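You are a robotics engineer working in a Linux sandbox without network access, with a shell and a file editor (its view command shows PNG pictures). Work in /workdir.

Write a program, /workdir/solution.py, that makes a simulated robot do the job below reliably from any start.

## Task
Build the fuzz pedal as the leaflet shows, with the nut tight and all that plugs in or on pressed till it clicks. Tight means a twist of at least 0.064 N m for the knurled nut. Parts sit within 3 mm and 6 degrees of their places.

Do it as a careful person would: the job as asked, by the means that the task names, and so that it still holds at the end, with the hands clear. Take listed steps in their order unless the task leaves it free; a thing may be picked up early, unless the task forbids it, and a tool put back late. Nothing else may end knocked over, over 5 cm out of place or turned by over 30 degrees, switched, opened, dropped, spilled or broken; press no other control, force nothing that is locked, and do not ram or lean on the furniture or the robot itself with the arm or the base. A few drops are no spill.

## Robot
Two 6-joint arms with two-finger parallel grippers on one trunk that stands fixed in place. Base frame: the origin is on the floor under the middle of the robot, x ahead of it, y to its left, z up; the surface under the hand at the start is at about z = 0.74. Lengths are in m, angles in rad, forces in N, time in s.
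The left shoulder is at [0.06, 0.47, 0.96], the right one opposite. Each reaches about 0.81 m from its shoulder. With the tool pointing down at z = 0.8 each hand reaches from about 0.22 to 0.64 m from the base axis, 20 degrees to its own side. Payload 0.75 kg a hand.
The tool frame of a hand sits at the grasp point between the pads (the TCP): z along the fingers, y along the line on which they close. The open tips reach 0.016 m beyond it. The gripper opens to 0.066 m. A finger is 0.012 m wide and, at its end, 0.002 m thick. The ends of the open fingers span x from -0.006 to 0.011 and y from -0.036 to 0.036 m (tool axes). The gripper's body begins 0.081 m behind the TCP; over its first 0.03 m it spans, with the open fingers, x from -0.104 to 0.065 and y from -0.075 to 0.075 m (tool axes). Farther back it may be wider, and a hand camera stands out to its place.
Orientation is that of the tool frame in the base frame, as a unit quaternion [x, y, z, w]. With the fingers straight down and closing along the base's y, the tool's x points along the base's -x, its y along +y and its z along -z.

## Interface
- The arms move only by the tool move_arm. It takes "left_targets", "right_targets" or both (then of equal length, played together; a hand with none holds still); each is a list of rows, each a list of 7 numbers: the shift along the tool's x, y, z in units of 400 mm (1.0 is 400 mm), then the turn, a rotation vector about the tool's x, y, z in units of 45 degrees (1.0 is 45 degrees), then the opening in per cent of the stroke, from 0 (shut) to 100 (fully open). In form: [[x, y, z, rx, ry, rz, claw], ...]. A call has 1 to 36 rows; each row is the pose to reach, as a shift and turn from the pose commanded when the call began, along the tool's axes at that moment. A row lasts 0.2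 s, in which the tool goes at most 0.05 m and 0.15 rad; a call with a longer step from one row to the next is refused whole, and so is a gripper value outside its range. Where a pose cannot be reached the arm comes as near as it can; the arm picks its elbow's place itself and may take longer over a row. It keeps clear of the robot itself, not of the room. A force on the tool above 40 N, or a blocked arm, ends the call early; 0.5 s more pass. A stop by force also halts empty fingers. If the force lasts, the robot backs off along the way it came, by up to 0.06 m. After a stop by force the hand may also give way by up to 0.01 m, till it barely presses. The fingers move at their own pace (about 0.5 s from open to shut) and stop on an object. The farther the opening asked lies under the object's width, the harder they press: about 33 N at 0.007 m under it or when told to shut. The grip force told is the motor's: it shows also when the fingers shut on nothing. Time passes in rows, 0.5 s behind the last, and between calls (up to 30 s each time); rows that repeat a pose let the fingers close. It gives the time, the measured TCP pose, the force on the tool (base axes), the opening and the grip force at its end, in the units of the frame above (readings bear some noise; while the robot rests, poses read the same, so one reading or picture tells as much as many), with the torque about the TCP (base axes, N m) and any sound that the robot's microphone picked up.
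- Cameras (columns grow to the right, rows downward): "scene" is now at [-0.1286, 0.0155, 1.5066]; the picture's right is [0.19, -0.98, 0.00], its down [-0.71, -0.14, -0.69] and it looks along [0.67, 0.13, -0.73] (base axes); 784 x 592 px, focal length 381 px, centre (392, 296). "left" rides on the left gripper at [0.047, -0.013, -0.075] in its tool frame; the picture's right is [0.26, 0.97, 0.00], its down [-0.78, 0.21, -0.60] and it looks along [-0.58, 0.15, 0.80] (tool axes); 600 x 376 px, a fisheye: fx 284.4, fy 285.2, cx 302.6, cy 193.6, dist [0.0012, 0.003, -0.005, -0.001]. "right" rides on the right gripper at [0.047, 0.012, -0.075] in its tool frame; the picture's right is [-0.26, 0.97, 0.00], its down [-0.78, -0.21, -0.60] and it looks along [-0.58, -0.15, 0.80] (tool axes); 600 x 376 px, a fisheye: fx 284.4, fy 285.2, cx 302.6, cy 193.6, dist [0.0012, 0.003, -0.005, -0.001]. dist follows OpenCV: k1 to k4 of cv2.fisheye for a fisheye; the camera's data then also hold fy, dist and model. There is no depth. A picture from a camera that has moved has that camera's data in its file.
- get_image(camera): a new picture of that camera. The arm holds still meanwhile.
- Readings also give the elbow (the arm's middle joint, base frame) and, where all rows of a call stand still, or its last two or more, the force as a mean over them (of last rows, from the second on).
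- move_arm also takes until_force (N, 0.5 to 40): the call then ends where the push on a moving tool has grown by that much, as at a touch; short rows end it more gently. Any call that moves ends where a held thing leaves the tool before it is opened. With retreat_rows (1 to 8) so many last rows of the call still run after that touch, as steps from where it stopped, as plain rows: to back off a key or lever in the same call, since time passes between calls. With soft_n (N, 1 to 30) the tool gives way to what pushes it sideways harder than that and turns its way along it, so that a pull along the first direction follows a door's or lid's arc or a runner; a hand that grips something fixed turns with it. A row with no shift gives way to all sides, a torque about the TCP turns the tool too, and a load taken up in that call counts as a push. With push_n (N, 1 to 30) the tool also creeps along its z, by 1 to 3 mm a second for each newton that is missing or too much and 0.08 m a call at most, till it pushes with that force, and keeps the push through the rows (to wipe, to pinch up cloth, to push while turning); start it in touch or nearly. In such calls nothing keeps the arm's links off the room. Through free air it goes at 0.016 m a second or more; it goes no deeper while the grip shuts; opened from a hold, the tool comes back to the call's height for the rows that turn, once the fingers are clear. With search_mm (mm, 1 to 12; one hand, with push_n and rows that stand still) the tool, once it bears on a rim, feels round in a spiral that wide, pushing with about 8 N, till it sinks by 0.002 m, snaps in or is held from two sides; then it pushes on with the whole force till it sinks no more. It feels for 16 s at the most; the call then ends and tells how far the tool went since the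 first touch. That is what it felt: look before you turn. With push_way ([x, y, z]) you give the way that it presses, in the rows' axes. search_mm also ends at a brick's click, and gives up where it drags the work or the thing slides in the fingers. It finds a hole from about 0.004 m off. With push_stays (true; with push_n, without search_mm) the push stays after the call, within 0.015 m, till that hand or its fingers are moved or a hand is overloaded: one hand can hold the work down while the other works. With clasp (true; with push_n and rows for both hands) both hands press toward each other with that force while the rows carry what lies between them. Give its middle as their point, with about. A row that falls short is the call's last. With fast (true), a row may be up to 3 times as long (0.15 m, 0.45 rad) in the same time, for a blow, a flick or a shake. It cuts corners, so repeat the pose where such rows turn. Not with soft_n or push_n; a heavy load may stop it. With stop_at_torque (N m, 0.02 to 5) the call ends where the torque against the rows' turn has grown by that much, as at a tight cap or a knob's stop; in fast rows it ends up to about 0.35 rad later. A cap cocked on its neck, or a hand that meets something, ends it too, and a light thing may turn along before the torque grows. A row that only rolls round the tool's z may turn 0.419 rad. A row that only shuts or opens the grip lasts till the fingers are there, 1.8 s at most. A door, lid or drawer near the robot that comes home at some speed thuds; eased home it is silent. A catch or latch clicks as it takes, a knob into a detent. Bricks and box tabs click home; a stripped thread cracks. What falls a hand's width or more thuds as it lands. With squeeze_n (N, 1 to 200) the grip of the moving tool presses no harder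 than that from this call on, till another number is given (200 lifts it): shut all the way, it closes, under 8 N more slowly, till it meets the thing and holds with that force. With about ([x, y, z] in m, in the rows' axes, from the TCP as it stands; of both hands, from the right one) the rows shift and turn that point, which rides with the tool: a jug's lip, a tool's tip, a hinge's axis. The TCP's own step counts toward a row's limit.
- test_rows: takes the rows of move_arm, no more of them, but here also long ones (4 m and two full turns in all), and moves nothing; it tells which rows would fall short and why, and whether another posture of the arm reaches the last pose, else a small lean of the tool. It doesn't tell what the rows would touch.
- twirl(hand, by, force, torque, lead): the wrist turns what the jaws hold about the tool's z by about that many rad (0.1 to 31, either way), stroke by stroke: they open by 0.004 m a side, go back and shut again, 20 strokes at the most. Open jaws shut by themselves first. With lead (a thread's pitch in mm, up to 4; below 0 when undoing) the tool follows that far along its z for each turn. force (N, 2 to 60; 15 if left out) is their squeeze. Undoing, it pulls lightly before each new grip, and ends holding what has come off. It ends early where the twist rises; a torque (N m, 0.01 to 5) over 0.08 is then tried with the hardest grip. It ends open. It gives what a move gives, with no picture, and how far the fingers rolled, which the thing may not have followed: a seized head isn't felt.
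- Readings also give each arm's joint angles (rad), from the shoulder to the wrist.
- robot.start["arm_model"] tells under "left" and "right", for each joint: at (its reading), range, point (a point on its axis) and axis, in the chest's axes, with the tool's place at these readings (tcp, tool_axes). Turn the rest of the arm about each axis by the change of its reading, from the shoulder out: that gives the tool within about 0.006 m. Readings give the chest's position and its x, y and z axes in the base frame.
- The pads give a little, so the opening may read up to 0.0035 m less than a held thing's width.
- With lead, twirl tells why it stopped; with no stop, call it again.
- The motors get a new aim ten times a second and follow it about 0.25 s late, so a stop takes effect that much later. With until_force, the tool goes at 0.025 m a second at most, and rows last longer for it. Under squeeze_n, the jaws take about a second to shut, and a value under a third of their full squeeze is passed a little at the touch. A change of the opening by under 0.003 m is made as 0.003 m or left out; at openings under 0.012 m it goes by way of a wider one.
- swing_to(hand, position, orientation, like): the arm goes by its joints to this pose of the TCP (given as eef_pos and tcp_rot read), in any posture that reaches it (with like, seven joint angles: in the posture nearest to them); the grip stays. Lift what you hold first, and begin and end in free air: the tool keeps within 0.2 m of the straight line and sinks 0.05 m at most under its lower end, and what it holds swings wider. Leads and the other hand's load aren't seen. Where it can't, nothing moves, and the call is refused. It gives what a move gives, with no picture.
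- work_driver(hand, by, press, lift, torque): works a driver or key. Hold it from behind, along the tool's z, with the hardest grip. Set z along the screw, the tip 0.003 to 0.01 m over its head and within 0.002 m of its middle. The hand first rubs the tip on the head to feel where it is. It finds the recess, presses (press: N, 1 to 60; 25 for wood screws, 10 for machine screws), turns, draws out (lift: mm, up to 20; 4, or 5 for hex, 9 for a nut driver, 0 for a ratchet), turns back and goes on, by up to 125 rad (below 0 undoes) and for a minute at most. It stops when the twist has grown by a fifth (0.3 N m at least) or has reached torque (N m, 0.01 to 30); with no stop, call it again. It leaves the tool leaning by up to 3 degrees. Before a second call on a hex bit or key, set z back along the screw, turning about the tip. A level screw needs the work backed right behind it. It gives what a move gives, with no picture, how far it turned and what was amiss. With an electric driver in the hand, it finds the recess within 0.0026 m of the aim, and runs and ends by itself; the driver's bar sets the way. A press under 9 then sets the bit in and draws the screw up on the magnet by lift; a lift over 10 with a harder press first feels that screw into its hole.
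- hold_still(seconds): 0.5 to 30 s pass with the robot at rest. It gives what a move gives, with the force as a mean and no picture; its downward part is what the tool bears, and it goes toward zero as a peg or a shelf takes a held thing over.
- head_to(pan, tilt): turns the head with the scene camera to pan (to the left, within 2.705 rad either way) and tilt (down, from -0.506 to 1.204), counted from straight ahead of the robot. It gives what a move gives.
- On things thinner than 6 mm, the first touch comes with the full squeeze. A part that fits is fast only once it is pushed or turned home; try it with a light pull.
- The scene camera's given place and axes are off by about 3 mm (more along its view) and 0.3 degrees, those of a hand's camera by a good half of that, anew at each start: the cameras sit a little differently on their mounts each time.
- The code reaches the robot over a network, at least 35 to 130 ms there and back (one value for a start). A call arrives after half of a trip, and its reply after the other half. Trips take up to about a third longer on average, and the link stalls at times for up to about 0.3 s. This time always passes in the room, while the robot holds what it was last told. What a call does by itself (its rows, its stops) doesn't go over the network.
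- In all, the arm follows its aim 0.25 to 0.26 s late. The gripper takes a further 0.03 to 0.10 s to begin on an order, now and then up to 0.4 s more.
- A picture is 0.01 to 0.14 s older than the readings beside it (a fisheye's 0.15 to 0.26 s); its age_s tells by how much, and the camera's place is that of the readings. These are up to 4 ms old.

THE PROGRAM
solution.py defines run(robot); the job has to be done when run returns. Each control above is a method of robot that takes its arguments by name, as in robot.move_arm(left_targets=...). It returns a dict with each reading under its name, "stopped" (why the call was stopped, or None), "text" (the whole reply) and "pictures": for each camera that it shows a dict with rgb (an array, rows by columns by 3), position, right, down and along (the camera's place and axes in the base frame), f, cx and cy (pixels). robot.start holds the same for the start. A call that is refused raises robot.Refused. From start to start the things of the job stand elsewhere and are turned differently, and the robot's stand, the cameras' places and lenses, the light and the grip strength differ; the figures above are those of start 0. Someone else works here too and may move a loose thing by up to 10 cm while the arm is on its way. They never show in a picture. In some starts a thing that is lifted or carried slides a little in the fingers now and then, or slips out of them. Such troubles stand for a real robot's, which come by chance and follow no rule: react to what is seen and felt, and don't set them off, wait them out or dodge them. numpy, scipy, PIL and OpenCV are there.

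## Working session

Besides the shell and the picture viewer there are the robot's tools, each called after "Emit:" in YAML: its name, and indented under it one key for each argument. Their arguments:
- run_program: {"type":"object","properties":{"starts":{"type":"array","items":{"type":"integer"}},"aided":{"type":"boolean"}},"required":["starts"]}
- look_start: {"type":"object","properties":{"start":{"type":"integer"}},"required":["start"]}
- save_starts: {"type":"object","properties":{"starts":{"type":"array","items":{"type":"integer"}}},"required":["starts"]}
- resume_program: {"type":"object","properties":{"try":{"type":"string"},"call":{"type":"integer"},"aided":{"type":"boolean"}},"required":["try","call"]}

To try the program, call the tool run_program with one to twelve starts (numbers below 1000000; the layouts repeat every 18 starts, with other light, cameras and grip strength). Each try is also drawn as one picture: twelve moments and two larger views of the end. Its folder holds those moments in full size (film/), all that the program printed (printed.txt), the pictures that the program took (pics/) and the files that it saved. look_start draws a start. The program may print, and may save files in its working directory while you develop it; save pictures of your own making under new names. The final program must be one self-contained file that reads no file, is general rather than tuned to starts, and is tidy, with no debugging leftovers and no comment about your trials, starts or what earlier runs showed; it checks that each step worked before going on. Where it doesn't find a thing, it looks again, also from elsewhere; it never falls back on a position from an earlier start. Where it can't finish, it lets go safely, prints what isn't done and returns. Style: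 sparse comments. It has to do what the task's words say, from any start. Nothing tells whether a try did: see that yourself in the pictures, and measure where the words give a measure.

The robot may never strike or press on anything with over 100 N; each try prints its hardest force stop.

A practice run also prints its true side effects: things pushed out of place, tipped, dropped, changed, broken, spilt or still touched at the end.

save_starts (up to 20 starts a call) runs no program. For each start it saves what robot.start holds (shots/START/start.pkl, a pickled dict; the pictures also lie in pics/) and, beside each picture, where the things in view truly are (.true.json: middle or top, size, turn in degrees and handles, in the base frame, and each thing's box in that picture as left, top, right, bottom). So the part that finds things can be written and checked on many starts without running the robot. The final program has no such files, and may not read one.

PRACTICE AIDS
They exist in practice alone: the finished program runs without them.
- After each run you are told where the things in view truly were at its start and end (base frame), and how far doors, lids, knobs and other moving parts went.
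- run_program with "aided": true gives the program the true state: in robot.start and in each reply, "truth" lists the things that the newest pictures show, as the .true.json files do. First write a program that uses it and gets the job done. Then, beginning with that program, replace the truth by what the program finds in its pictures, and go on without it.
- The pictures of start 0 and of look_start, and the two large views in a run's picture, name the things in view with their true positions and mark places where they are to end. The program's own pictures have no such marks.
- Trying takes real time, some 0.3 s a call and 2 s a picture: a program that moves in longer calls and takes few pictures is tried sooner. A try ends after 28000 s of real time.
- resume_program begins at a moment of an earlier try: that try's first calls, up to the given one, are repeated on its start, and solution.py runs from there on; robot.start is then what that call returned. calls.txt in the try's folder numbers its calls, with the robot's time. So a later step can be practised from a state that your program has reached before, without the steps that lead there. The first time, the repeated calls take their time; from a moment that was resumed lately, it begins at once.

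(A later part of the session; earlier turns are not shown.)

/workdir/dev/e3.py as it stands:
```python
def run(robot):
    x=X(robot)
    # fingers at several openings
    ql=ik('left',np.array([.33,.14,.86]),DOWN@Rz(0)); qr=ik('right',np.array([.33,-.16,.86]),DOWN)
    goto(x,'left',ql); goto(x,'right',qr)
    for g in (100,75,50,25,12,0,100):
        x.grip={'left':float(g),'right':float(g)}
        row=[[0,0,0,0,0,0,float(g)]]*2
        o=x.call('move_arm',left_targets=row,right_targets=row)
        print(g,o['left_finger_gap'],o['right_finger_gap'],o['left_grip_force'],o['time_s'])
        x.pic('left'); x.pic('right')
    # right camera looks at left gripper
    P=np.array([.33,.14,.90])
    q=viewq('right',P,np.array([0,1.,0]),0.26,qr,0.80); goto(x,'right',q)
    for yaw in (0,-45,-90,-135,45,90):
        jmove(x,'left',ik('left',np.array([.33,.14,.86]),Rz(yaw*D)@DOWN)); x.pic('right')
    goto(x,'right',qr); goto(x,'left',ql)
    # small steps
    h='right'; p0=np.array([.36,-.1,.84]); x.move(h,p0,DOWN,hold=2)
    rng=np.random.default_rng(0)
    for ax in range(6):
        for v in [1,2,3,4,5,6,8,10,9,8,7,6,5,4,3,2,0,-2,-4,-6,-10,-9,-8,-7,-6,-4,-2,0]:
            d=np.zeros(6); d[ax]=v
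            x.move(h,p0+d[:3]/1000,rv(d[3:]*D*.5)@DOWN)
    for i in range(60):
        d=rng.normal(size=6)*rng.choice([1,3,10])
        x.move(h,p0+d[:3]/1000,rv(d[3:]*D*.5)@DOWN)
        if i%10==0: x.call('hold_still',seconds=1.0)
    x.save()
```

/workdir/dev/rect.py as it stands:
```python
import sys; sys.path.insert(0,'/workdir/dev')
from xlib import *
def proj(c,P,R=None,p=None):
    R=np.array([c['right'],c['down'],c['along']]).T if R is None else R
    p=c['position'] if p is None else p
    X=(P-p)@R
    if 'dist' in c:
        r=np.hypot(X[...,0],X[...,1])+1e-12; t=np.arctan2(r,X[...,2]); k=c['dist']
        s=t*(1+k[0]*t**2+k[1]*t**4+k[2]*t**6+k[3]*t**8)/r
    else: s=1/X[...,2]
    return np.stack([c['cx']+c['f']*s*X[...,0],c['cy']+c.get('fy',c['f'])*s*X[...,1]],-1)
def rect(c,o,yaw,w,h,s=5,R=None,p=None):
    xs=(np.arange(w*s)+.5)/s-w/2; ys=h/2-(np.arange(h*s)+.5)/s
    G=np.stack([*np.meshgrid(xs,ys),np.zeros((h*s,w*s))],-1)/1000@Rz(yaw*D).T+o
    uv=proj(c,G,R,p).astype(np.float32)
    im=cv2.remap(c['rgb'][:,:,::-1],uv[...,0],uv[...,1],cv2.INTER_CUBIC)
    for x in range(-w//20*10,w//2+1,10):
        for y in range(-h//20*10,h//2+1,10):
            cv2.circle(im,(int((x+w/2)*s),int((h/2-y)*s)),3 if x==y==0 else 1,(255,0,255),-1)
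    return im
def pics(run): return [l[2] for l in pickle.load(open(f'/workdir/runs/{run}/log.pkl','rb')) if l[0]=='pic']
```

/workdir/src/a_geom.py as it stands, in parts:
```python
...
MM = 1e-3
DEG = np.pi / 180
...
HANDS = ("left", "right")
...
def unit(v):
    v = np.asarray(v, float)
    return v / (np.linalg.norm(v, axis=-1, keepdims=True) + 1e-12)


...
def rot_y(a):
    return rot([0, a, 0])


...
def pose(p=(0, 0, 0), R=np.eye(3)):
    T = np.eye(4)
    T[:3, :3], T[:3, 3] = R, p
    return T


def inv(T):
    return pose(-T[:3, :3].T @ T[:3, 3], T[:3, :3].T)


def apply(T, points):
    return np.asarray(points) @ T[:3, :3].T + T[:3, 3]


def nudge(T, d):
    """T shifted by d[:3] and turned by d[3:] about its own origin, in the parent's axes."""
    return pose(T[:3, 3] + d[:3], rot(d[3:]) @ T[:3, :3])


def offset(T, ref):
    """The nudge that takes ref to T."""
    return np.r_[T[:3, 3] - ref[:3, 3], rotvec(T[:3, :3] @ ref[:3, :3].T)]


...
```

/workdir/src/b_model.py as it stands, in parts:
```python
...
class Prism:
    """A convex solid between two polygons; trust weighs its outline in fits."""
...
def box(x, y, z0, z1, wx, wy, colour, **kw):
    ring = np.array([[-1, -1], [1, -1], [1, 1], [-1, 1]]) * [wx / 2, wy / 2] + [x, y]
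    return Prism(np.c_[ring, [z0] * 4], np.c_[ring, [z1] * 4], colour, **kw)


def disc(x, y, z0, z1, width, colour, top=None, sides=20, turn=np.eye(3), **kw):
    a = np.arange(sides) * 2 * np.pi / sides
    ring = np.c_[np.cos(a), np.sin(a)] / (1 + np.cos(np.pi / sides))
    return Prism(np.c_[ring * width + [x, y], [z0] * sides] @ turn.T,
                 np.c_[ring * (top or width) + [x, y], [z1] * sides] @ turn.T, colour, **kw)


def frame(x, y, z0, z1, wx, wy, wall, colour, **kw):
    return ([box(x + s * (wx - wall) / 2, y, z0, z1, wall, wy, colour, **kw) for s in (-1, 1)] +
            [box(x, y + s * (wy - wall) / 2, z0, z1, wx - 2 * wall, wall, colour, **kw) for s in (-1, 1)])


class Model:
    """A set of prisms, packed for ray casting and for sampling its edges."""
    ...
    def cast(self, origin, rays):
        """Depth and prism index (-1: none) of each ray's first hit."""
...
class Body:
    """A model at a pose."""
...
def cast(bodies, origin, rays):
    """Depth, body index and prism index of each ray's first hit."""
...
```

View /workdir/pics/m.png

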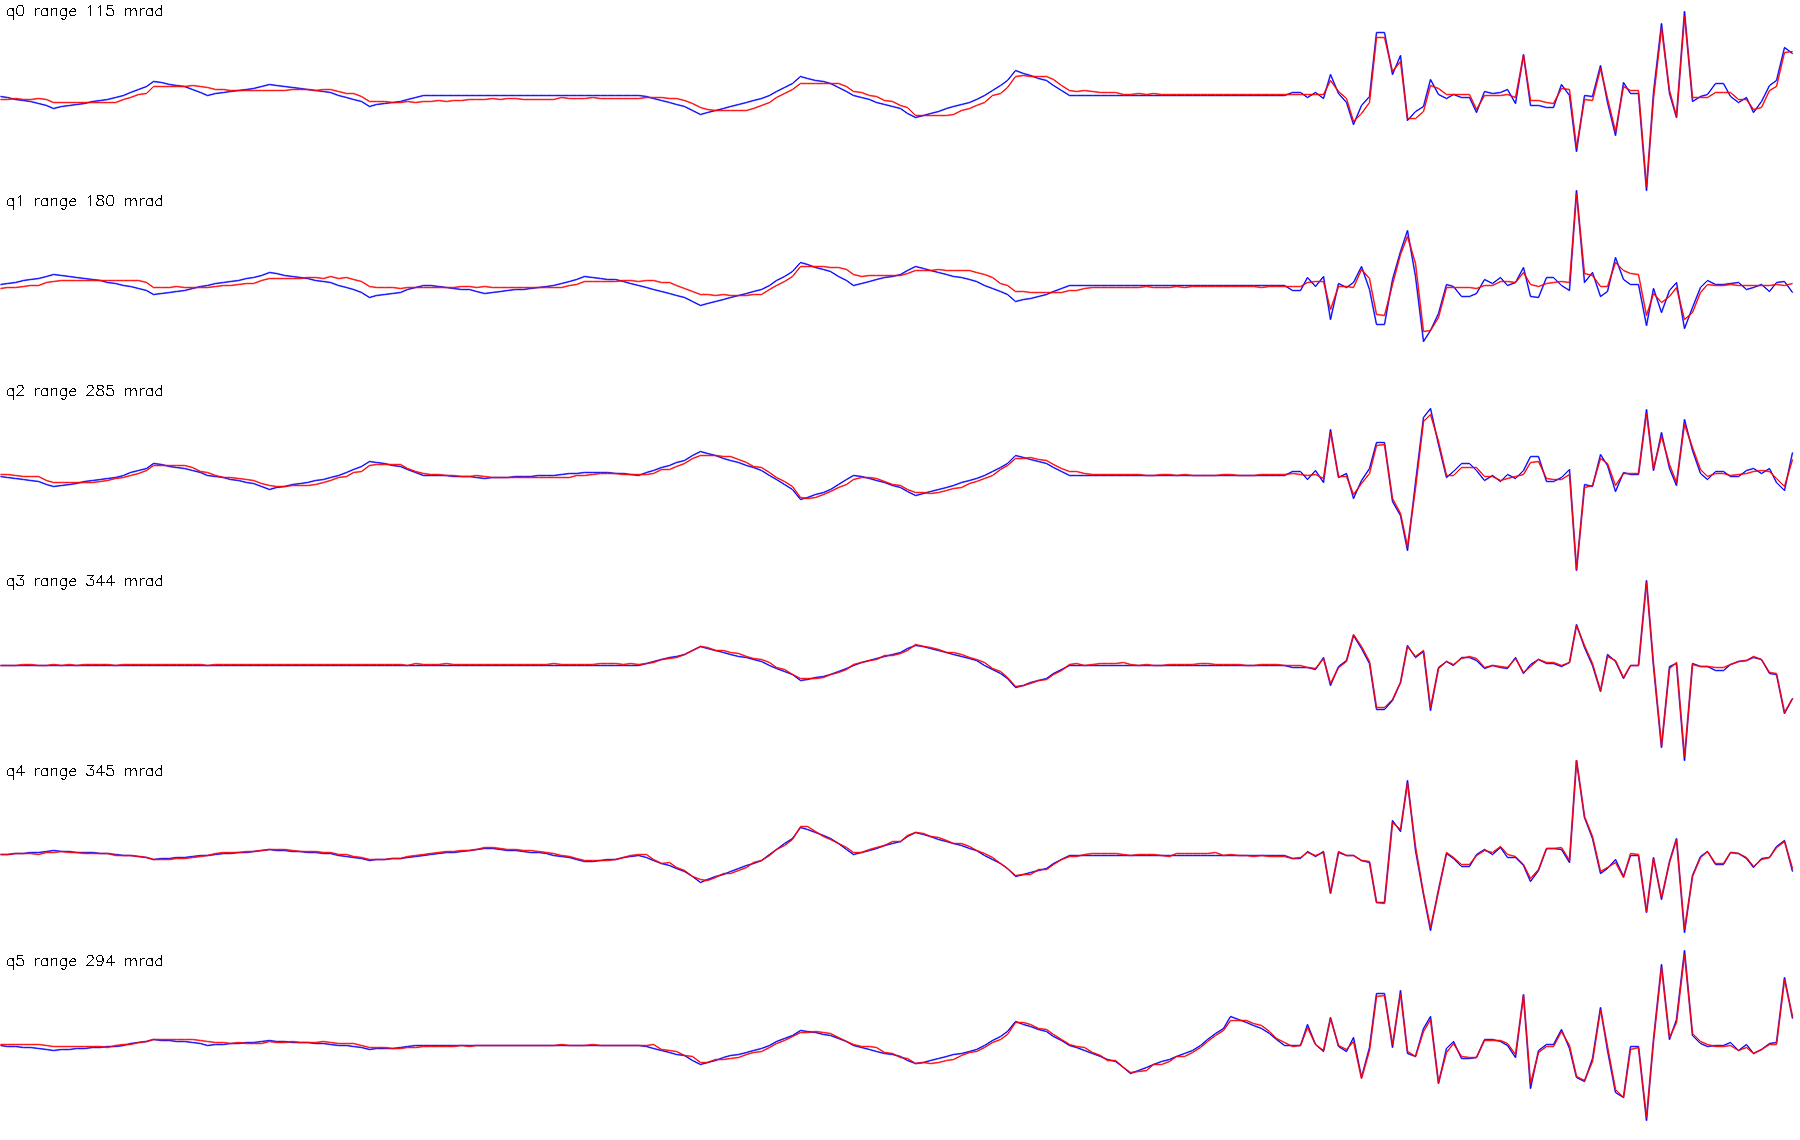

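```bash
cd /workdir; cat > src/d_vision.py <<'EOF'

# ---------------------------------------------------------------- pictures and model fitting

def tint(rgb):
    """Two log colour ratios and the log brightness."""
    c = np.log(np.maximum(rgb, 0) + 8.0)
    return np.stack([c[..., 0] - c[..., 1], (c[..., 0] + c[..., 1]) / 2 - c[..., 2], c.mean(-1)], -1)


TINTS = tint(np.array(list(PALETTE.values()), float))
BARE, FINGER_COLOUR, BLACK = (COLOURS.index(c) for c in ("table", "finger", "black"))


class View:
    """A picture with its camera's pose T; riders are bodies given in the camera's frame."""

    def __init__(self, picture, balance=(1.0, 1.0, 1.0)):
        axes = np.array([picture[k] for k in ("right", "down", "along")], float).T
        self.T = pose(picture["position"], Rotation.from_matrix(axes).as_matrix())
        self.focal = np.array([picture["f"], picture.get("fy", picture["f"])])
        self.middle = np.array([picture["cx"], picture["cy"]]) + PIXEL_ORIGIN
        self.dist = picture.get("dist")
        self.raw, self.balance = picture["rgb"], np.float32(balance)
        self.size = np.array(self.raw.shape[1::-1])
        self.riders, self.others = [], []

    def bend(self, theta):
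        k = self.dist
        return 1 + theta ** 2 * (k[0] + theta ** 2 * (k[1] + theta ** 2 * (k[2] + theta ** 2 * k[3])))

    def project(self, points):
        x = (np.asarray(points) - self.T[:3, 3]) @ self.T[:3, :3]
        if self.dist is None:
            return self.middle + self.focal * x[..., :2] / np.maximum(x[..., 2:], 1e-3)
        r = np.hypot(x[..., 0], x[..., 1])[..., None] + 1e-12
        theta = np.minimum(np.arctan2(r, x[..., 2:]), 1.6)
        return self.middle + self.focal * x[..., :2] / r * theta * self.bend(theta)

    def rays(self, uv):
        x = (np.asarray(uv, float) - self.middle) / self.focal
        if self.dist is None:
            return unit(np.concatenate([x, np.ones_like(x[..., :1])], -1)) @ self.T[:3, :3].T
        r = theta = np.hypot(x[..., 0], x[..., 1])[..., None] + 1e-12
        for _ in range(3):
            theta = r / self.bend(theta)
        return np.concatenate([x / r * np.sin(theta), np.cos(theta)], -1) @ self.T[:3, :3].T

    def on_level(self, uv, z):
        rays = self.rays(uv)
        return self.T[:3, 3] + rays * (z - self.T[2, 3]) / np.minimum(rays[..., 2:], -1e-3)

    def inside(self, uv, margin=3):
        ok = ((uv > margin) & (uv < self.size - 1 - margin)).all(-1)
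        return ok if self.dist is None else ok & (np.linalg.norm(uv - self.middle, axis=-1) < 0.97 * self.focal[0] - margin)

    def sample(self, uv):
        uv = np.float32(uv)
        x0, y0 = np.clip(uv.reshape(-1, 2).min(0) - 3, 0, self.size - 4).astype(int)
        x1, y1 = np.maximum(uv.reshape(-1, 2).max(0) + 4, [x0 + 4, y0 + 4]).astype(int)
        return cv2.remap(np.float32(self.raw[y0:y1, x0:x1]), uv[..., 0] - np.float32(x0), uv[..., 1] - np.float32(y0),
                         cv2.INTER_CUBIC, borderMode=cv2.BORDER_REPLICATE) * self.balance

    def blockers(self):
        return [b.at(self.T @ b.T) for b in self.riders] + self.others

    def colours_at(self, bodies, uv):
        """Depth, body index, prism index and colour index that the models predict at these pixels."""
        bodies = list(bodies) + self.blockers()
        depth, which, prism = cast(bodies, self.T[:3, 3], self.rays(uv))
        colour = np.full(len(uv), BARE)
        for i in np.unique(which[which >= 0]):
            colour[which == i] = bodies[i].model.colours[prism[which == i]]
        return depth, which, prism, colour


class Outline:
    """Points on the edges of a body that a view can see, with the colours expected on either side."""

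    def __init__(self, view, body, scene, spacing=2.5):
        self.view, self.body, model = view, body, body.model
        eye = apply(inv(body.T), view.T[:3, 3])
        facing = np.einsum("efj,ej->ef", model.normals, eye - model.points[model.edges[:, 0]]) > 0
        sharp = (model.normals[:, 0] * model.normals[:, 1]).sum(1) < 0.7
        crease = facing.all(1) & sharp & model.creases[model.owner]
        edge = np.nonzero((facing[:, 0] != facing[:, 1]) | crease)[0]
        ends = view.project(apply(body.T, model.points))[model.edges[edge]]
        length = np.minimum(np.linalg.norm(ends[:, 1] - ends[:, 0], axis=1), 500) + 1e-9
        total = np.cumsum(length)
        along = np.arange(spacing / 2, total[-1], spacing)
        k = np.searchsorted(total, along)
        edge, share = edge[k], 1 - (total[k] - along) / length[k]
        a, b = model.points[model.edges[edge]].transpose(1, 0, 2)
        points = a + (b - a) * share[:, None]
        world = apply(body.T, points)
        uv = view.project(world)
        normal = unit(view.project(apply(body.T, points + (b - a) * 0.01)) - uv)[:, ::-1] * [1, -1]
        inward = view.project(apply(body.T, points + (model.centres[model.owner[edge]] - points) * 0.01)) - uv
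        normal *= -np.sign((normal * inward).sum(1))[:, None]
        keep = np.nonzero(view.inside(uv))[0]
        edge, share, points, world, uv, normal = (v[keep] for v in (edge, share, points, world, uv, normal))
        n = len(uv)
        scene = [body] + [s for s in scene if s.name != body.name]
        depth, which, prism, colour = view.colours_at(scene, np.vstack([uv - 0.4 * normal, uv + 0.9 * normal]))
        range_ = np.linalg.norm(world - view.T[:3, 3], axis=1)
        crease = crease[edge]
        keep = (which[:n] == 0) & (prism[:n] == model.owner[edge]) & (colour[n:] != FINGER_COLOUR)
        keep &= (crease | (colour[:n] != colour[n:])) & ((depth[n:] > range_ * 0.985) | (which[n:] == 0))
        keep &= model.trust[model.owner[edge]] > 0
        self.edge, self.share, self.points, self.uv, self.normal = (v[keep] for v in (edge, share, points, uv, normal))
        self.inner, self.outer = colour[:n][keep], colour[n:][keep]
        self.trust = model.trust[model.owner[self.edge]] * np.where(crease[keep], 0.5, 1.0)

    def responses(self, reach, shift=0.0):
        """Offsets along the normals, the gradient there, and how well it fits the expected change of colour."""
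        t = np.arange(-reach - 1.5, reach + 1.6, 0.5)
        line = (self.uv + shift)[:, None] + t[:, None] * self.normal[:, None]
        side = self.normal[:, None, ::-1] * [0.8, -0.8]
        rgb = self.view.sample(np.vstack([line - side, line, line + side])).reshape(3, *line.shape[:2], 3).mean(0)
        gradient = np.linalg.norm(rgb[:, 4:-2] - rgb[:, 2:-4], axis=-1)
        level = rgb.mean(-1)
        strength = gradient / (20 + (level[:, 6:] + level[:, :-6]) / 2)
        look = tint(rgb) * [1, 1, 0.3]
        change = look[:, :-6] - look[:, 6:]
        expected = (TINTS[self.inner] - TINTS[self.outer]) * [1, 1, 0.3]
        agree = np.einsum("ntc,nc->nt", change, unit(expected)) / (np.linalg.norm(change, axis=-1) + 0.03)
        coloured = np.linalg.norm(expected[:, :2], axis=1) > 0.3
        dark = (self.inner == BLACK) != (self.outer == BLACK)
        floor = np.where(coloured, 0.0, np.where(dark, 0.3, 0.8))[:, None]
        return t[3:-3], gradient, np.clip(1.4 * agree, floor, 1) * strength ** 2 / (strength ** 2 + 0.1 ** 2)

    def match(self, reach):
        """For each point the offset of the picture's edge, and the match's quality."""
        t, gradient, score = self.responses(reach + 0.5)
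        peak = (gradient[:, 1:-1] >= gradient[:, :-2]) & (gradient[:, 1:-1] > gradient[:, 2:])
        merit = peak * score[:, 1:-1] * np.exp(-(t[1:-1] / reach) ** 2) * gradient[:, 1:-1] ** 0.5
        i, k = np.arange(len(merit)), merit.argmax(1) + 1
        a, b, c = gradient[i, k - 1], gradient[i, k], gradient[i, k + 1]
        self.miss = t[k] + np.clip(0.25 * (a - c) / np.minimum(a - 2 * b + c, -1e-6), -0.25, 0.25)
        self.quality = score[i, k] * (merit.max(1) > 0)

    def support(self):
        """The share of the outline that the picture confirms."""
        return (self.trust * self.quality * np.exp(-(self.miss / 0.9) ** 2)).sum() / (self.trust.sum() + 1e-9)

    def slopes(self):
        """World points, and how far each edge point moves along its normal per metre in the world."""
        world = apply(self.body.T, self.points)
        uv = self.view.project(world)
        moved = self.view.project(world[:, None] + np.eye(3) * 1e-5) - uv[:, None]
        return world, np.einsum("nkc,nc->nk", moved, self.normal) / 1e-5, ((uv - self.uv) * self.normal).sum(1)

EOF
cat > dev/shape.py <<'EOF'
import numpy as np
PIXEL_ORIGIN=-0.5
PALETTE = {"table": (130, 130, 130), "finger": (28, 26, 24), "black": (38, 38, 40), "white": (200, 197, 188),
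           "steel": (140, 138, 136), "hole": (60,60,60), "red": (160, 38, 35), "yellow": (180, 140, 35), "blue": (45, 75, 155),
           "purple": (95, 55, 135), "green": (35, 140, 60), "board": (45, 100, 58), "gold": (165, 122, 55),
           "brass": (160, 115, 35), "orange": (205, 100, 35), "teal": (25, 85, 120), "cream": (175, 165, 140),
           "wood": (165, 125, 80)}
COLOURS=list(PALETTE)
EOF
python3 -c "
import sys; sys.path.insert(0,'dev')
from rect import *
P=pics('005_start0')
g=lambda a:(255*(a/255)**.55).astype('u1')
o=[]
for i in (0,8):
    im=cv2.resize(g(P[i]['rgb'][80:,:,::-1]),None,fx=2.5,fy=2.5,interpolation=cv2.INTER_CUBIC); o.append(im)
cv2.imwrite('pics/m.png',np.vstack(o))
"
```

```text
(no output)
```

View /workdir/pics/m.png

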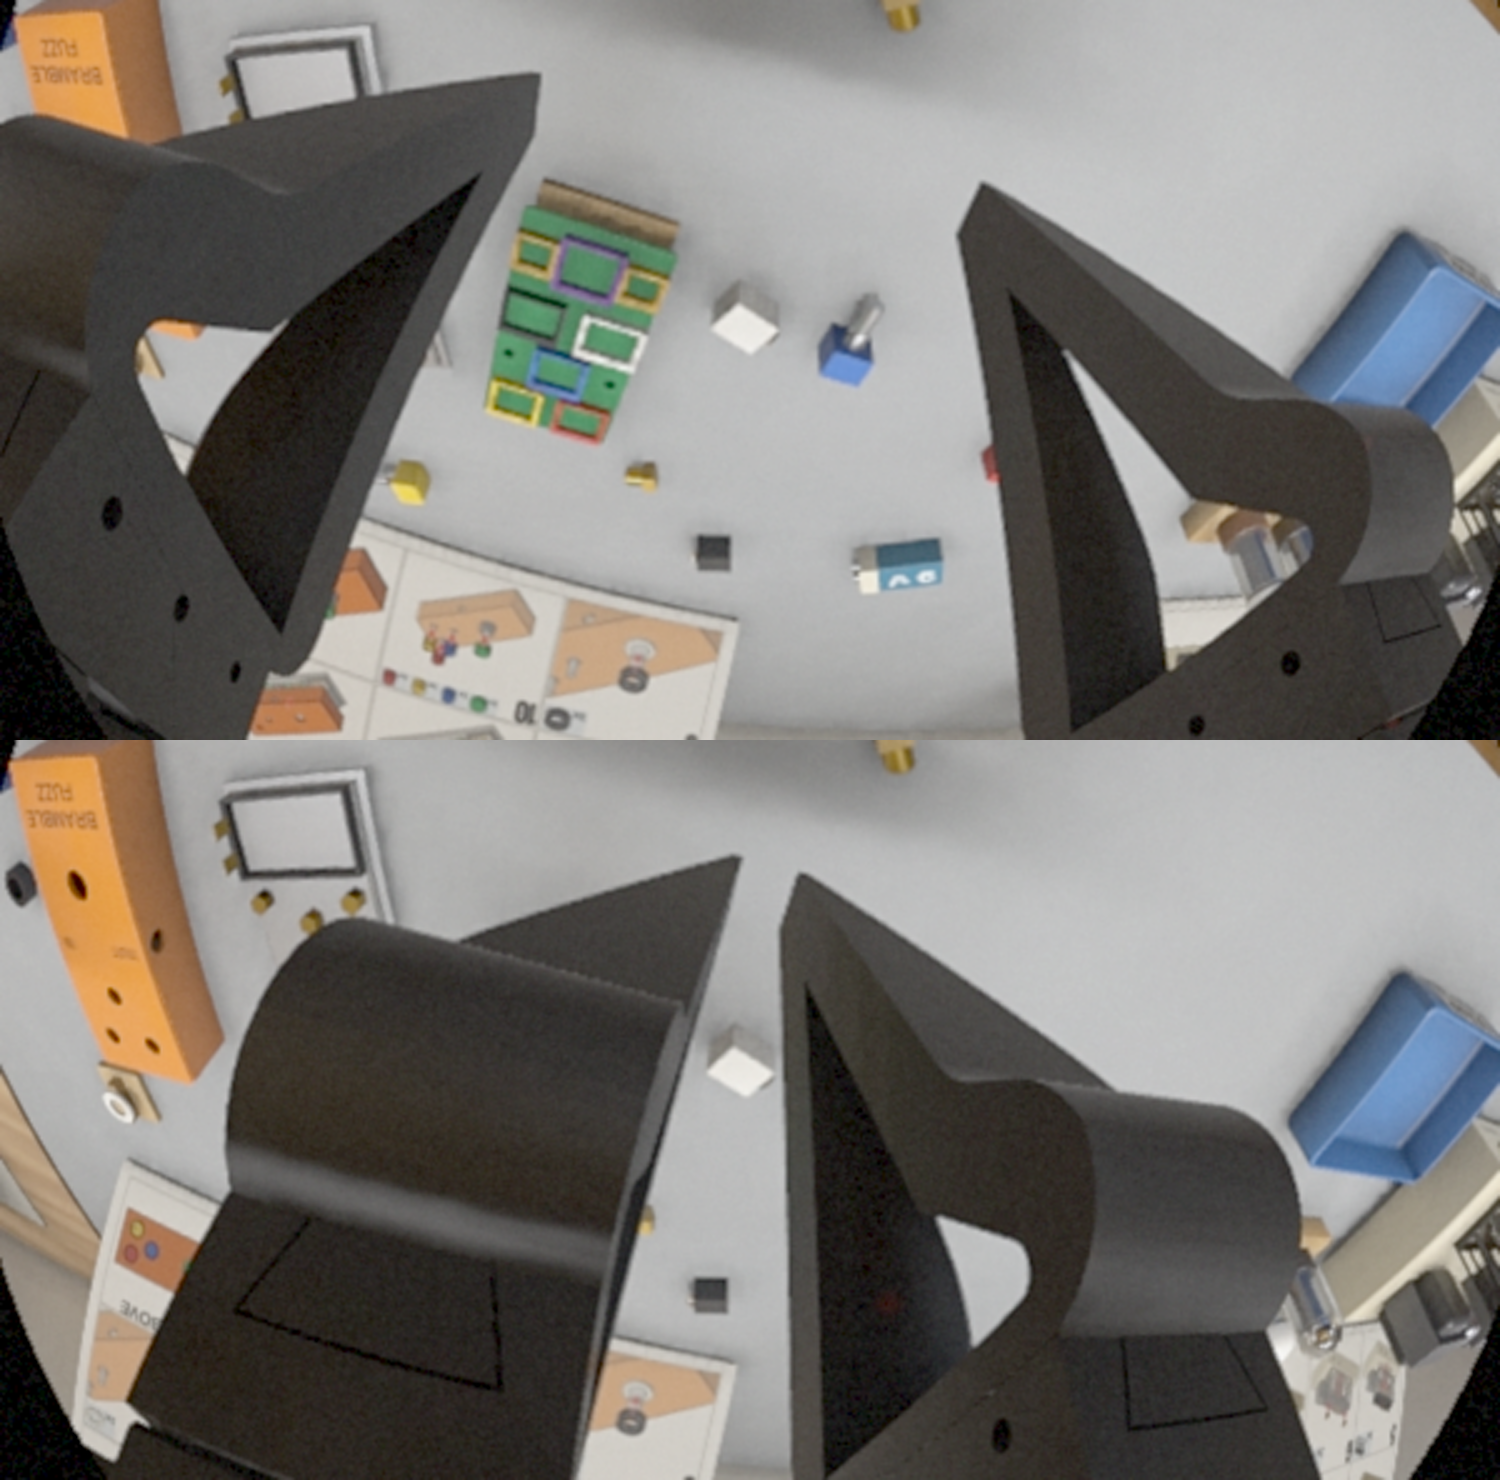

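```bash
cd /workdir; cat > src/e_fit.py <<'EOF'

class Fit:
    """Moves bodies and cameras until the models' edges lie on the pictures' edges."""

    def __init__(self, scene=()):
        self.scene, self.nodes, self.priors, self.pairs, self.outlines = list(scene), [], [], [], []

    def free(self, node, shift, turn, parent=None, mean=None, axes=np.eye(3)):
        """Lets node move about mean (its pose in parent), with spreads in mm and degrees along axes."""
        if node not in self.nodes:
            self.nodes.append(node)
        if mean is None:
            mean = node.T if parent is None else inv(parent.T) @ node.T
        spread = np.r_[np.ones(3) * shift * MM, np.ones(3) * turn * DEG]
        self.priors.append((node, parent, mean, np.kron(np.eye(2), axes.T) / spread[:, None]))
        return self

    def see(self, views, bodies):
        self.pairs += itertools.product(views, bodies)
        return self

    def trace(self, reach):
        bodies = list({b.name: b for b in self.scene + [b for _, b in self.pairs]}.values())
        self.outlines = [Outline(view, body, bodies) for view, body in self.pairs]
        self.outlines = [o for o in self.outlines if len(o.uv) >= 6]
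        for outline in self.outlines:
            outline.match(reach)

    def columns(self, node):
        return slice(6 * self.nodes.index(node), 6 * self.nodes.index(node) + 6)

    def edge_rows(self, outline, scale):
        world, slope, moved = outline.slopes()
        J = np.zeros((len(world), 6 * len(self.nodes)))
        for node, sign in ((outline.body, 1), (outline.view, -1)):
            if node in self.nodes:
                J[:, self.columns(node)] = sign * np.c_[slope, np.cross(world - node.T[:3, 3], slope)]
        miss = outline.miss - moved
        weight = outline.trust * outline.quality / (1 + (miss / scale) ** 2) ** 2
        weight /= 0.45 ** 2 * (1 + weight.sum() / 200)
        return J, miss, weight

    def prior_rows(self, node, parent, mean, root):
        base = np.eye(4) if parent is None else parent.T
        turn = base[:3, :3].T
        J = np.zeros((6, 6 * len(self.nodes)))
        J[:, self.columns(node)] = np.kron(np.eye(2), turn)
        if parent in self.nodes:
            block = -np.kron(np.eye(2), turn)
            block[:3, 3:] = turn @ np.cross(np.eye(3), node.T[:3, 3] - base[:3, 3])
            J[:, self.columns(parent)] = block
        return root @ J, -root @ offset(inv(base) @ node.T, mean)

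    def normal_equations(self, scale):
        H, g = 0.0, 0.0
        for prior in self.priors:
            J, miss = self.prior_rows(*prior)
            H, g = H + J.T @ J, g + J.T @ miss
        for outline in self.outlines:
            J, miss, weight = self.edge_rows(outline, scale)
            # Blur swells or shrinks a whole outline alike; that must not pass for a change of distance.
            swell, total = J.T @ weight, weight.sum() + 1 / 0.15 ** 2
            H = H + (J.T * weight) @ J - np.outer(swell, swell) / total
            g = g + J.T @ (weight * miss) - swell * (weight @ miss) / total
        return H, g

    def solve(self, reaches=(4, 2.5, 1.5, 1.5)):
        for reach in reaches:
            self.trace(reach)
            for scale in (1.0, 0.7, 0.55):
                self.information, g = self.normal_equations(scale * reach)
                step = np.linalg.solve(self.information, g)
                for node in self.nodes:
                    node.T = nudge(node.T, step[self.columns(node)])
        self.trace(1.5)
        return self

    def support(self, body=None, view=None):
        chosen = [o for o in self.outlines if body in (None, o.body) and view in (None, o.view)]
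        return sum(o.support() * o.trust.sum() for o in chosen) / (sum(o.trust.sum() for o in chosen) + 4)


def best_shift(outlines, reach):
    """The shift in the picture, in pixels, that lays these outlines of one view best on its edges."""
    steps = np.arange(-reach, reach + 0.1)
    shifts = np.stack(np.meshgrid(steps, steps), -1).reshape(-1, 2)
    total, count = np.zeros(len(shifts)), 1e-9
    for outline in outlines:
        t, _, score = outline.responses(1.5 * reach)
        k = np.rint((outline.normal @ shifts.T - t[0]) * 2).astype(int)
        total += outline.trust @ np.take_along_axis(score, k, 1)
        count += outline.trust.sum()
    total = total / count - 0.1 * (shifts ** 2).sum(1) / reach ** 2
    return shifts[total.argmax()]

EOF
cat > dev/pm.py <<'EOF'
PAR=dict(
 b_t=3,b_lw=55,b_ll=141,b_lt=5,b_sw=7.2,b_st=10,b_sx=20,b_y1=65.5,b_y2=33.5,b_y3=9,b_y4=-20,b_y5=-27,b_pw=3.2,b_pt=17,b_fx=0,b_fy=-53,b_fw=51,b_fl=30,b_fwall=1.6,b_ft=9,b_cx=27,b_cy=6.5,b_cw=6,b_ct=16,
 p_t=1.6,p_ft=5.6,p_wall=2,p_px=13.4,p_py=40,p_pw=21,p_by=15.3,p_hx=20,p_hy=15,p_hw=4.4,p_jx=15,p_jy=-9.2,p_jw=23,p_jl=20,p_sy=-38,p_sw=22,p_tx=19,p_ty=-38.3,p_tw=15,p_w=52,p_l=105,
 c_w=60,c_l=146,c_h=30,c_px=13.3,c_py=55,c_by=31,c_sy=-21,c_pw=8.4,c_sw=13,c_jy=8,c_jz=16,c_jw=9,
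 a_w=26,a_h=17,a_x0=-22.5,a_x1=13,a_x2=22.5,
 t_w=10,t_h=6,t_cw=8.4,t_ct=14,
 j_l=18,j_w=15,j_h=15,j_nw=9,j_nl=3,j_nz=8,
 o_w=16,o_h=13,o_bw=7,o_bt=20,o_sw=6,o_st=34,
 s_w=17,s_h=14,s_tw=12,s_tt=29,s_nw=7,s_nt=34,s_pw=10,s_pt=41,
 n_w=20,n_h=8,n_i=12.6,w_w=21,w_h=1.6,w_i=12.6,
 k_w=19,k_t=16.5,k_h=16,g_w=21,g_h=14,
)
def build(P):
    globals().update(P)
    M={}
    L=[box(0,0,0,b_t,60,146,'steel',trust=.5),box(0,0,b_t,b_lt,b_lw,b_ll,'lip',trust=.5,creases=True)]
    for x,y in[(s*b_sx,y) for s in(-1,1) for y in(b_y1,b_y2,b_y5)]+[(0,b_y3),(0,b_y4)]: L.append(disc(x,y,b_lt,b_st,b_sw,'brass',sides=6,turn=np.eye(3)))
    for s in(-1,1): L+= [disc(s*b_sx,b_y2,b_st,b_pt,b_pw,'brass',sides=10),box(b_cx,b_fy+s*b_cy,b_lt,b_ct,.8,b_cw,'brass',trust=.5)]
    L+=frame(b_fx,b_fy,b_lt,b_ft,b_fw,b_fl,b_fwall,'black')
    M['base']=L
    L=[box(0,0,0,p_t,p_w,p_l,'board')]
    for c,x,y,wx,wy in[('red',-p_px,p_py,p_pw,p_pw),('yellow',p_px,p_py,p_pw,p_pw),('blue',0,p_by,p_pw,p_pw),('white',-p_jx,p_jy,p_jw,p_jl),('black',p_jx,p_jy,p_jw,p_jl),('purple',0,p_sy,p_sw,p_sw),('gold',-p_tx,p_ty,p_tw,p_tw),('gold',p_tx,p_ty,p_tw,p_tw)]:
        L+=frame(x,y,p_t,p_ft,wx,wy,p_wall,c)
    L+=[disc(s*p_hx,p_hy,p_t,p_t+.05,p_hw,'hole',sides=12) for s in(-1,1)]
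    M['board']=L
    L=[box(0,0,0,c_h,c_w,c_l,'orange',creases=True)]+[disc(x,y,c_h,c_h+.05,w,'hole') for x,y,w in[(-c_px,c_py,c_pw),(c_px,c_py,c_pw),(0,c_by,c_pw),(0,c_sy,c_sw)]]
    L+=[disc(-s*c_jz,c_jy,c_w/2,c_w/2+.05,c_jw,'hole',turn=rot_y(s*np.pi/2)) for s in(-1,1)]
    M['cover']=L
    M['battery']=[box((a_x0+a_x1)/2,0,0,a_h,a_x1-a_x0,a_w,'teal',creases=True),box((a_x2+a_x1)/2,0,0,a_h,a_x2-a_x1,a_w,'cream',creases=True)]
    M['transistor']=[box(0,0,0,t_h,t_w,t_w,'gold',creases=True),disc(0,0,t_h,t_ct,t_cw,'brass',sides=16)]
    for c in('white','black'): M[c+' jack']=[box(0,0,0,j_h,j_l,j_w,c,creases=True),disc(-j_nz,0,j_l/2,j_l/2+j_nl,j_nw,'steel',turn=rot_y(np.pi/2),trust=.4,sides=12)]
    for c in('red','yellow','blue'):
        M[c+' pot']=[box(0,0,0,o_h,o_w,o_w,c,creases=True),disc(0,0,o_h,o_bt,o_bw,'steel',trust=.4,sides=12),disc(0,0,o_bt,o_st,o_sw,'steel',trust=.4,sides=12)]
        M[c+' knob']=[disc(0,0,0,k_h,k_w,c,top=k_t,creases=True)]
    M['switch']=[box(0,0,0,s_h,s_w,s_w,'purple',creases=True),disc(0,0,s_h,s_tt,s_tw,'lip',trust=.4),disc(0,0,s_tt,s_nt,s_nw,'steel',trust=.4),disc(0,0,s_nt,s_pt,s_pw,'steel',trust=.4)]
    M['nut']=[disc(0,0,0,n_h,n_w,'black'),disc(0,0,n_h,n_h+.05,n_i,'hole')]
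    M['washer']=[disc(0,0,0,w_h,w_w,'white'),disc(0,0,w_h,w_h+.05,w_i,'hole')]
    M['cap']=[disc(0,0,0,g_h,g_w,'green',creases=True)]
    return {k:Model(v) for k,v in M.items()}
EOF
sed -i 's/"hole": (60,60,60),/"hole": (60,60,60), "lip": (120,118,116),/' dev/shape.py
cat > dev/L.py <<'EOF'
import pickle,json,sys,time,os
for f in ['dev/shape.py','src/a_geom.py','src/b_model.py','src/d_vision.py','src/e_fit.py','dev/pm.py']:
    exec(compile(open('/workdir/'+f).read(),f,'exec'))
np.set_printoptions(precision=2,suppress=True,linewidth=200)
def draw(view,outs,s=3,box_=None,gamma=.8):
    im=cv2.resize((255*(view.raw[:,:,::-1]/255)**gamma).astype('u1'),None,fx=s,fy=s,interpolation=cv2.INTER_CUBIC)
    for o in outs:
        if o.view is not view: continue
        for i,uv in enumerate(o.uv):
            good=o.quality[i]*np.exp(-(o.miss[i]/.9)**2)>.4 if hasattr(o,'miss') else 1
            cv2.circle(im,tuple(((uv+.5)*s*16-8).astype(int)),12,(255,255,0) if good else (255,0,255),-1,cv2.LINE_AA,4)
    if box_ is not None:
        (cx,cy),w,h=box_; M=np.float32([[1,0,w/2-cx*s],[0,1,h/2-cy*s]]); im=cv2.warpAffine(im,M,(w,h))
    return im
def sheet(ims,n,name='m'):
    ims=list(ims)
    while len(ims)%n: ims.append(ims[0]*0)
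    cv2.imwrite(f'/workdir/pics/{name}.png',np.vstack([np.hstack(ims[i:i+n]) for i in range(0,len(ims),n)]))
def loadpics(run): return [(l[1],l[2],l[3]) for l in pickle.load(open(f'/workdir/runs/{run}/log.pkl','rb')) if l[0]=='pic']
def toolT(r,h): return pose(r[h+'_eef_pos'],Rotation.from_quat(r[h+'_tcp_rot']).as_matrix())
EOF
cat > dev/fing.py <<'EOF'
exec(open('/workdir/dev/L.py').read())
PALETTE['finger2']=(28,26,24); COLOURS.append('finger2'); TINTS=tint(np.array(list(PALETTE.values()),float))
F=dict(tz=15,tx0=-1,tx1=7,ty0=0,ty1=1,rz=-45,rx0=-19,rx1=24,ry0=5,ry1=24,kx=21,kz=-52,kw=22,ky0=6,ky1=25)
def finger(F,s,col='finger2'):
    globals().update(F)
    q=lambda x0,x1,y0,y1,z:np.array([[x0,s*y0,z],[x1,s*y0,z],[x1,s*y1,z],[x0,s*y1,z]])
    a=np.arange(12)*np.pi/6; ring=np.c_[kx+kw/2*np.cos(a),0*a,kz+kw/2*np.sin(a)]
    return Model([Prism(q(tx0,tx1,ty0,ty1,tz),q(rx0,rx1,ry0,ry1,rz),col),Prism(ring+[0,s*ky0,0],ring+[0,s*ky1,0],col),box(3,s*17,-90,-45,44,22,col,trust=0)])
P=loadpics('005_start0')[:12]
V=[];
for h,c,r in P:
    v=View(c); v.T=inv(toolT(r,h))@v.T; v.h=h; v.gap=r[h+'_finger_gap']; V.append(v)
keys=list(F); d={h:np.zeros(6) for h in HANDS}; T0={h:[v.T for v in V if v.h==h][0] for h in HANDS}
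F0=dict(F)
for it,reach in enumerate([12,12,10,8,6,5,4,3,2,2,2]):
    n=len(keys); H=np.zeros((n+12,n+12)); g=np.zeros(n+12); outs=[]
    Ms={s:finger(F,s) for s in(-1,1)}; dV={s:[(finger({**F,k:F[k]+.01},s).points-Ms[s].points)/.01 for k in keys] for s in(-1,1)}
    for v in V:
        v.T=nudge(T0[v.h],d[v.h])
        B=[Body(s,Ms[s],pose([0,s*v.gap/2,0])) for s in(-1,1)]
        for b in B:
            o=Outline(v,b,B); o.inner[:]=BLACK; o.match(reach); outs.append(o)
            w,sl,_=o.slopes(); e=b.model.edges[o.edge]
            J=np.zeros((len(w),n+12))
            for j in range(n): J[:,j]=((dV[b.name][j][e[:,0]]*(1-o.share[:,None])+dV[b.name][j][e[:,1]]*o.share[:,None])*sl).sum(1)
            k=n+6*HANDS.index(v.h); J[:,k:k+6]=-np.c_[sl,np.cross(w-v.T[:3,3],sl)]
            W=o.quality/(1+(o.miss/reach*1.5)**2)**2*np.where(w[:,2]>-.015,1,.1)
            H+=(J.T*W)@J; g+=J.T@(W*o.miss)
    s=np.r_[[3.]*n,([.0015]*3+[.003]*3)*2]; x=np.r_[[F[k]-F0[k] for k in keys],d['left'],d['right']]
    st=np.linalg.solve(H+np.diag(1/s**2),g-x/s**2)
    for j,k in enumerate(keys): F[k]+=st[j]
    d['left']+=st[n:n+6]; d['right']+=st[n+6:]
print({k:round(float(v),2) for k,v in F.items()},d['left']*1000,d['right']*1000)
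sheet([draw(V[i],outs,2,((300,170),900,500),.6) for i in(0,5,8,7)],2)
EOF
python3 dev/fing.py
```

```text
{'tz': 16.61, 'tx0': -1.21, 'tx1': 8.71, 'ty0': -0.09, 'ty1': 1.45, 'rz': -43.55, 'rx0': -22.52, 'rx1': 20.66, 'ry0': 5.84, 'ry1': 28.02, 'kx': 22.44, 'kz': -52.84, 'kw': 21.19, 'ky0': 7.27, 'ky1': 25.03} [ 0.96  0.36 -0.12  0.61 -1.05 -1.02] [ 0.02  1.2  -0.43  0.07  1.14  2.08]
```

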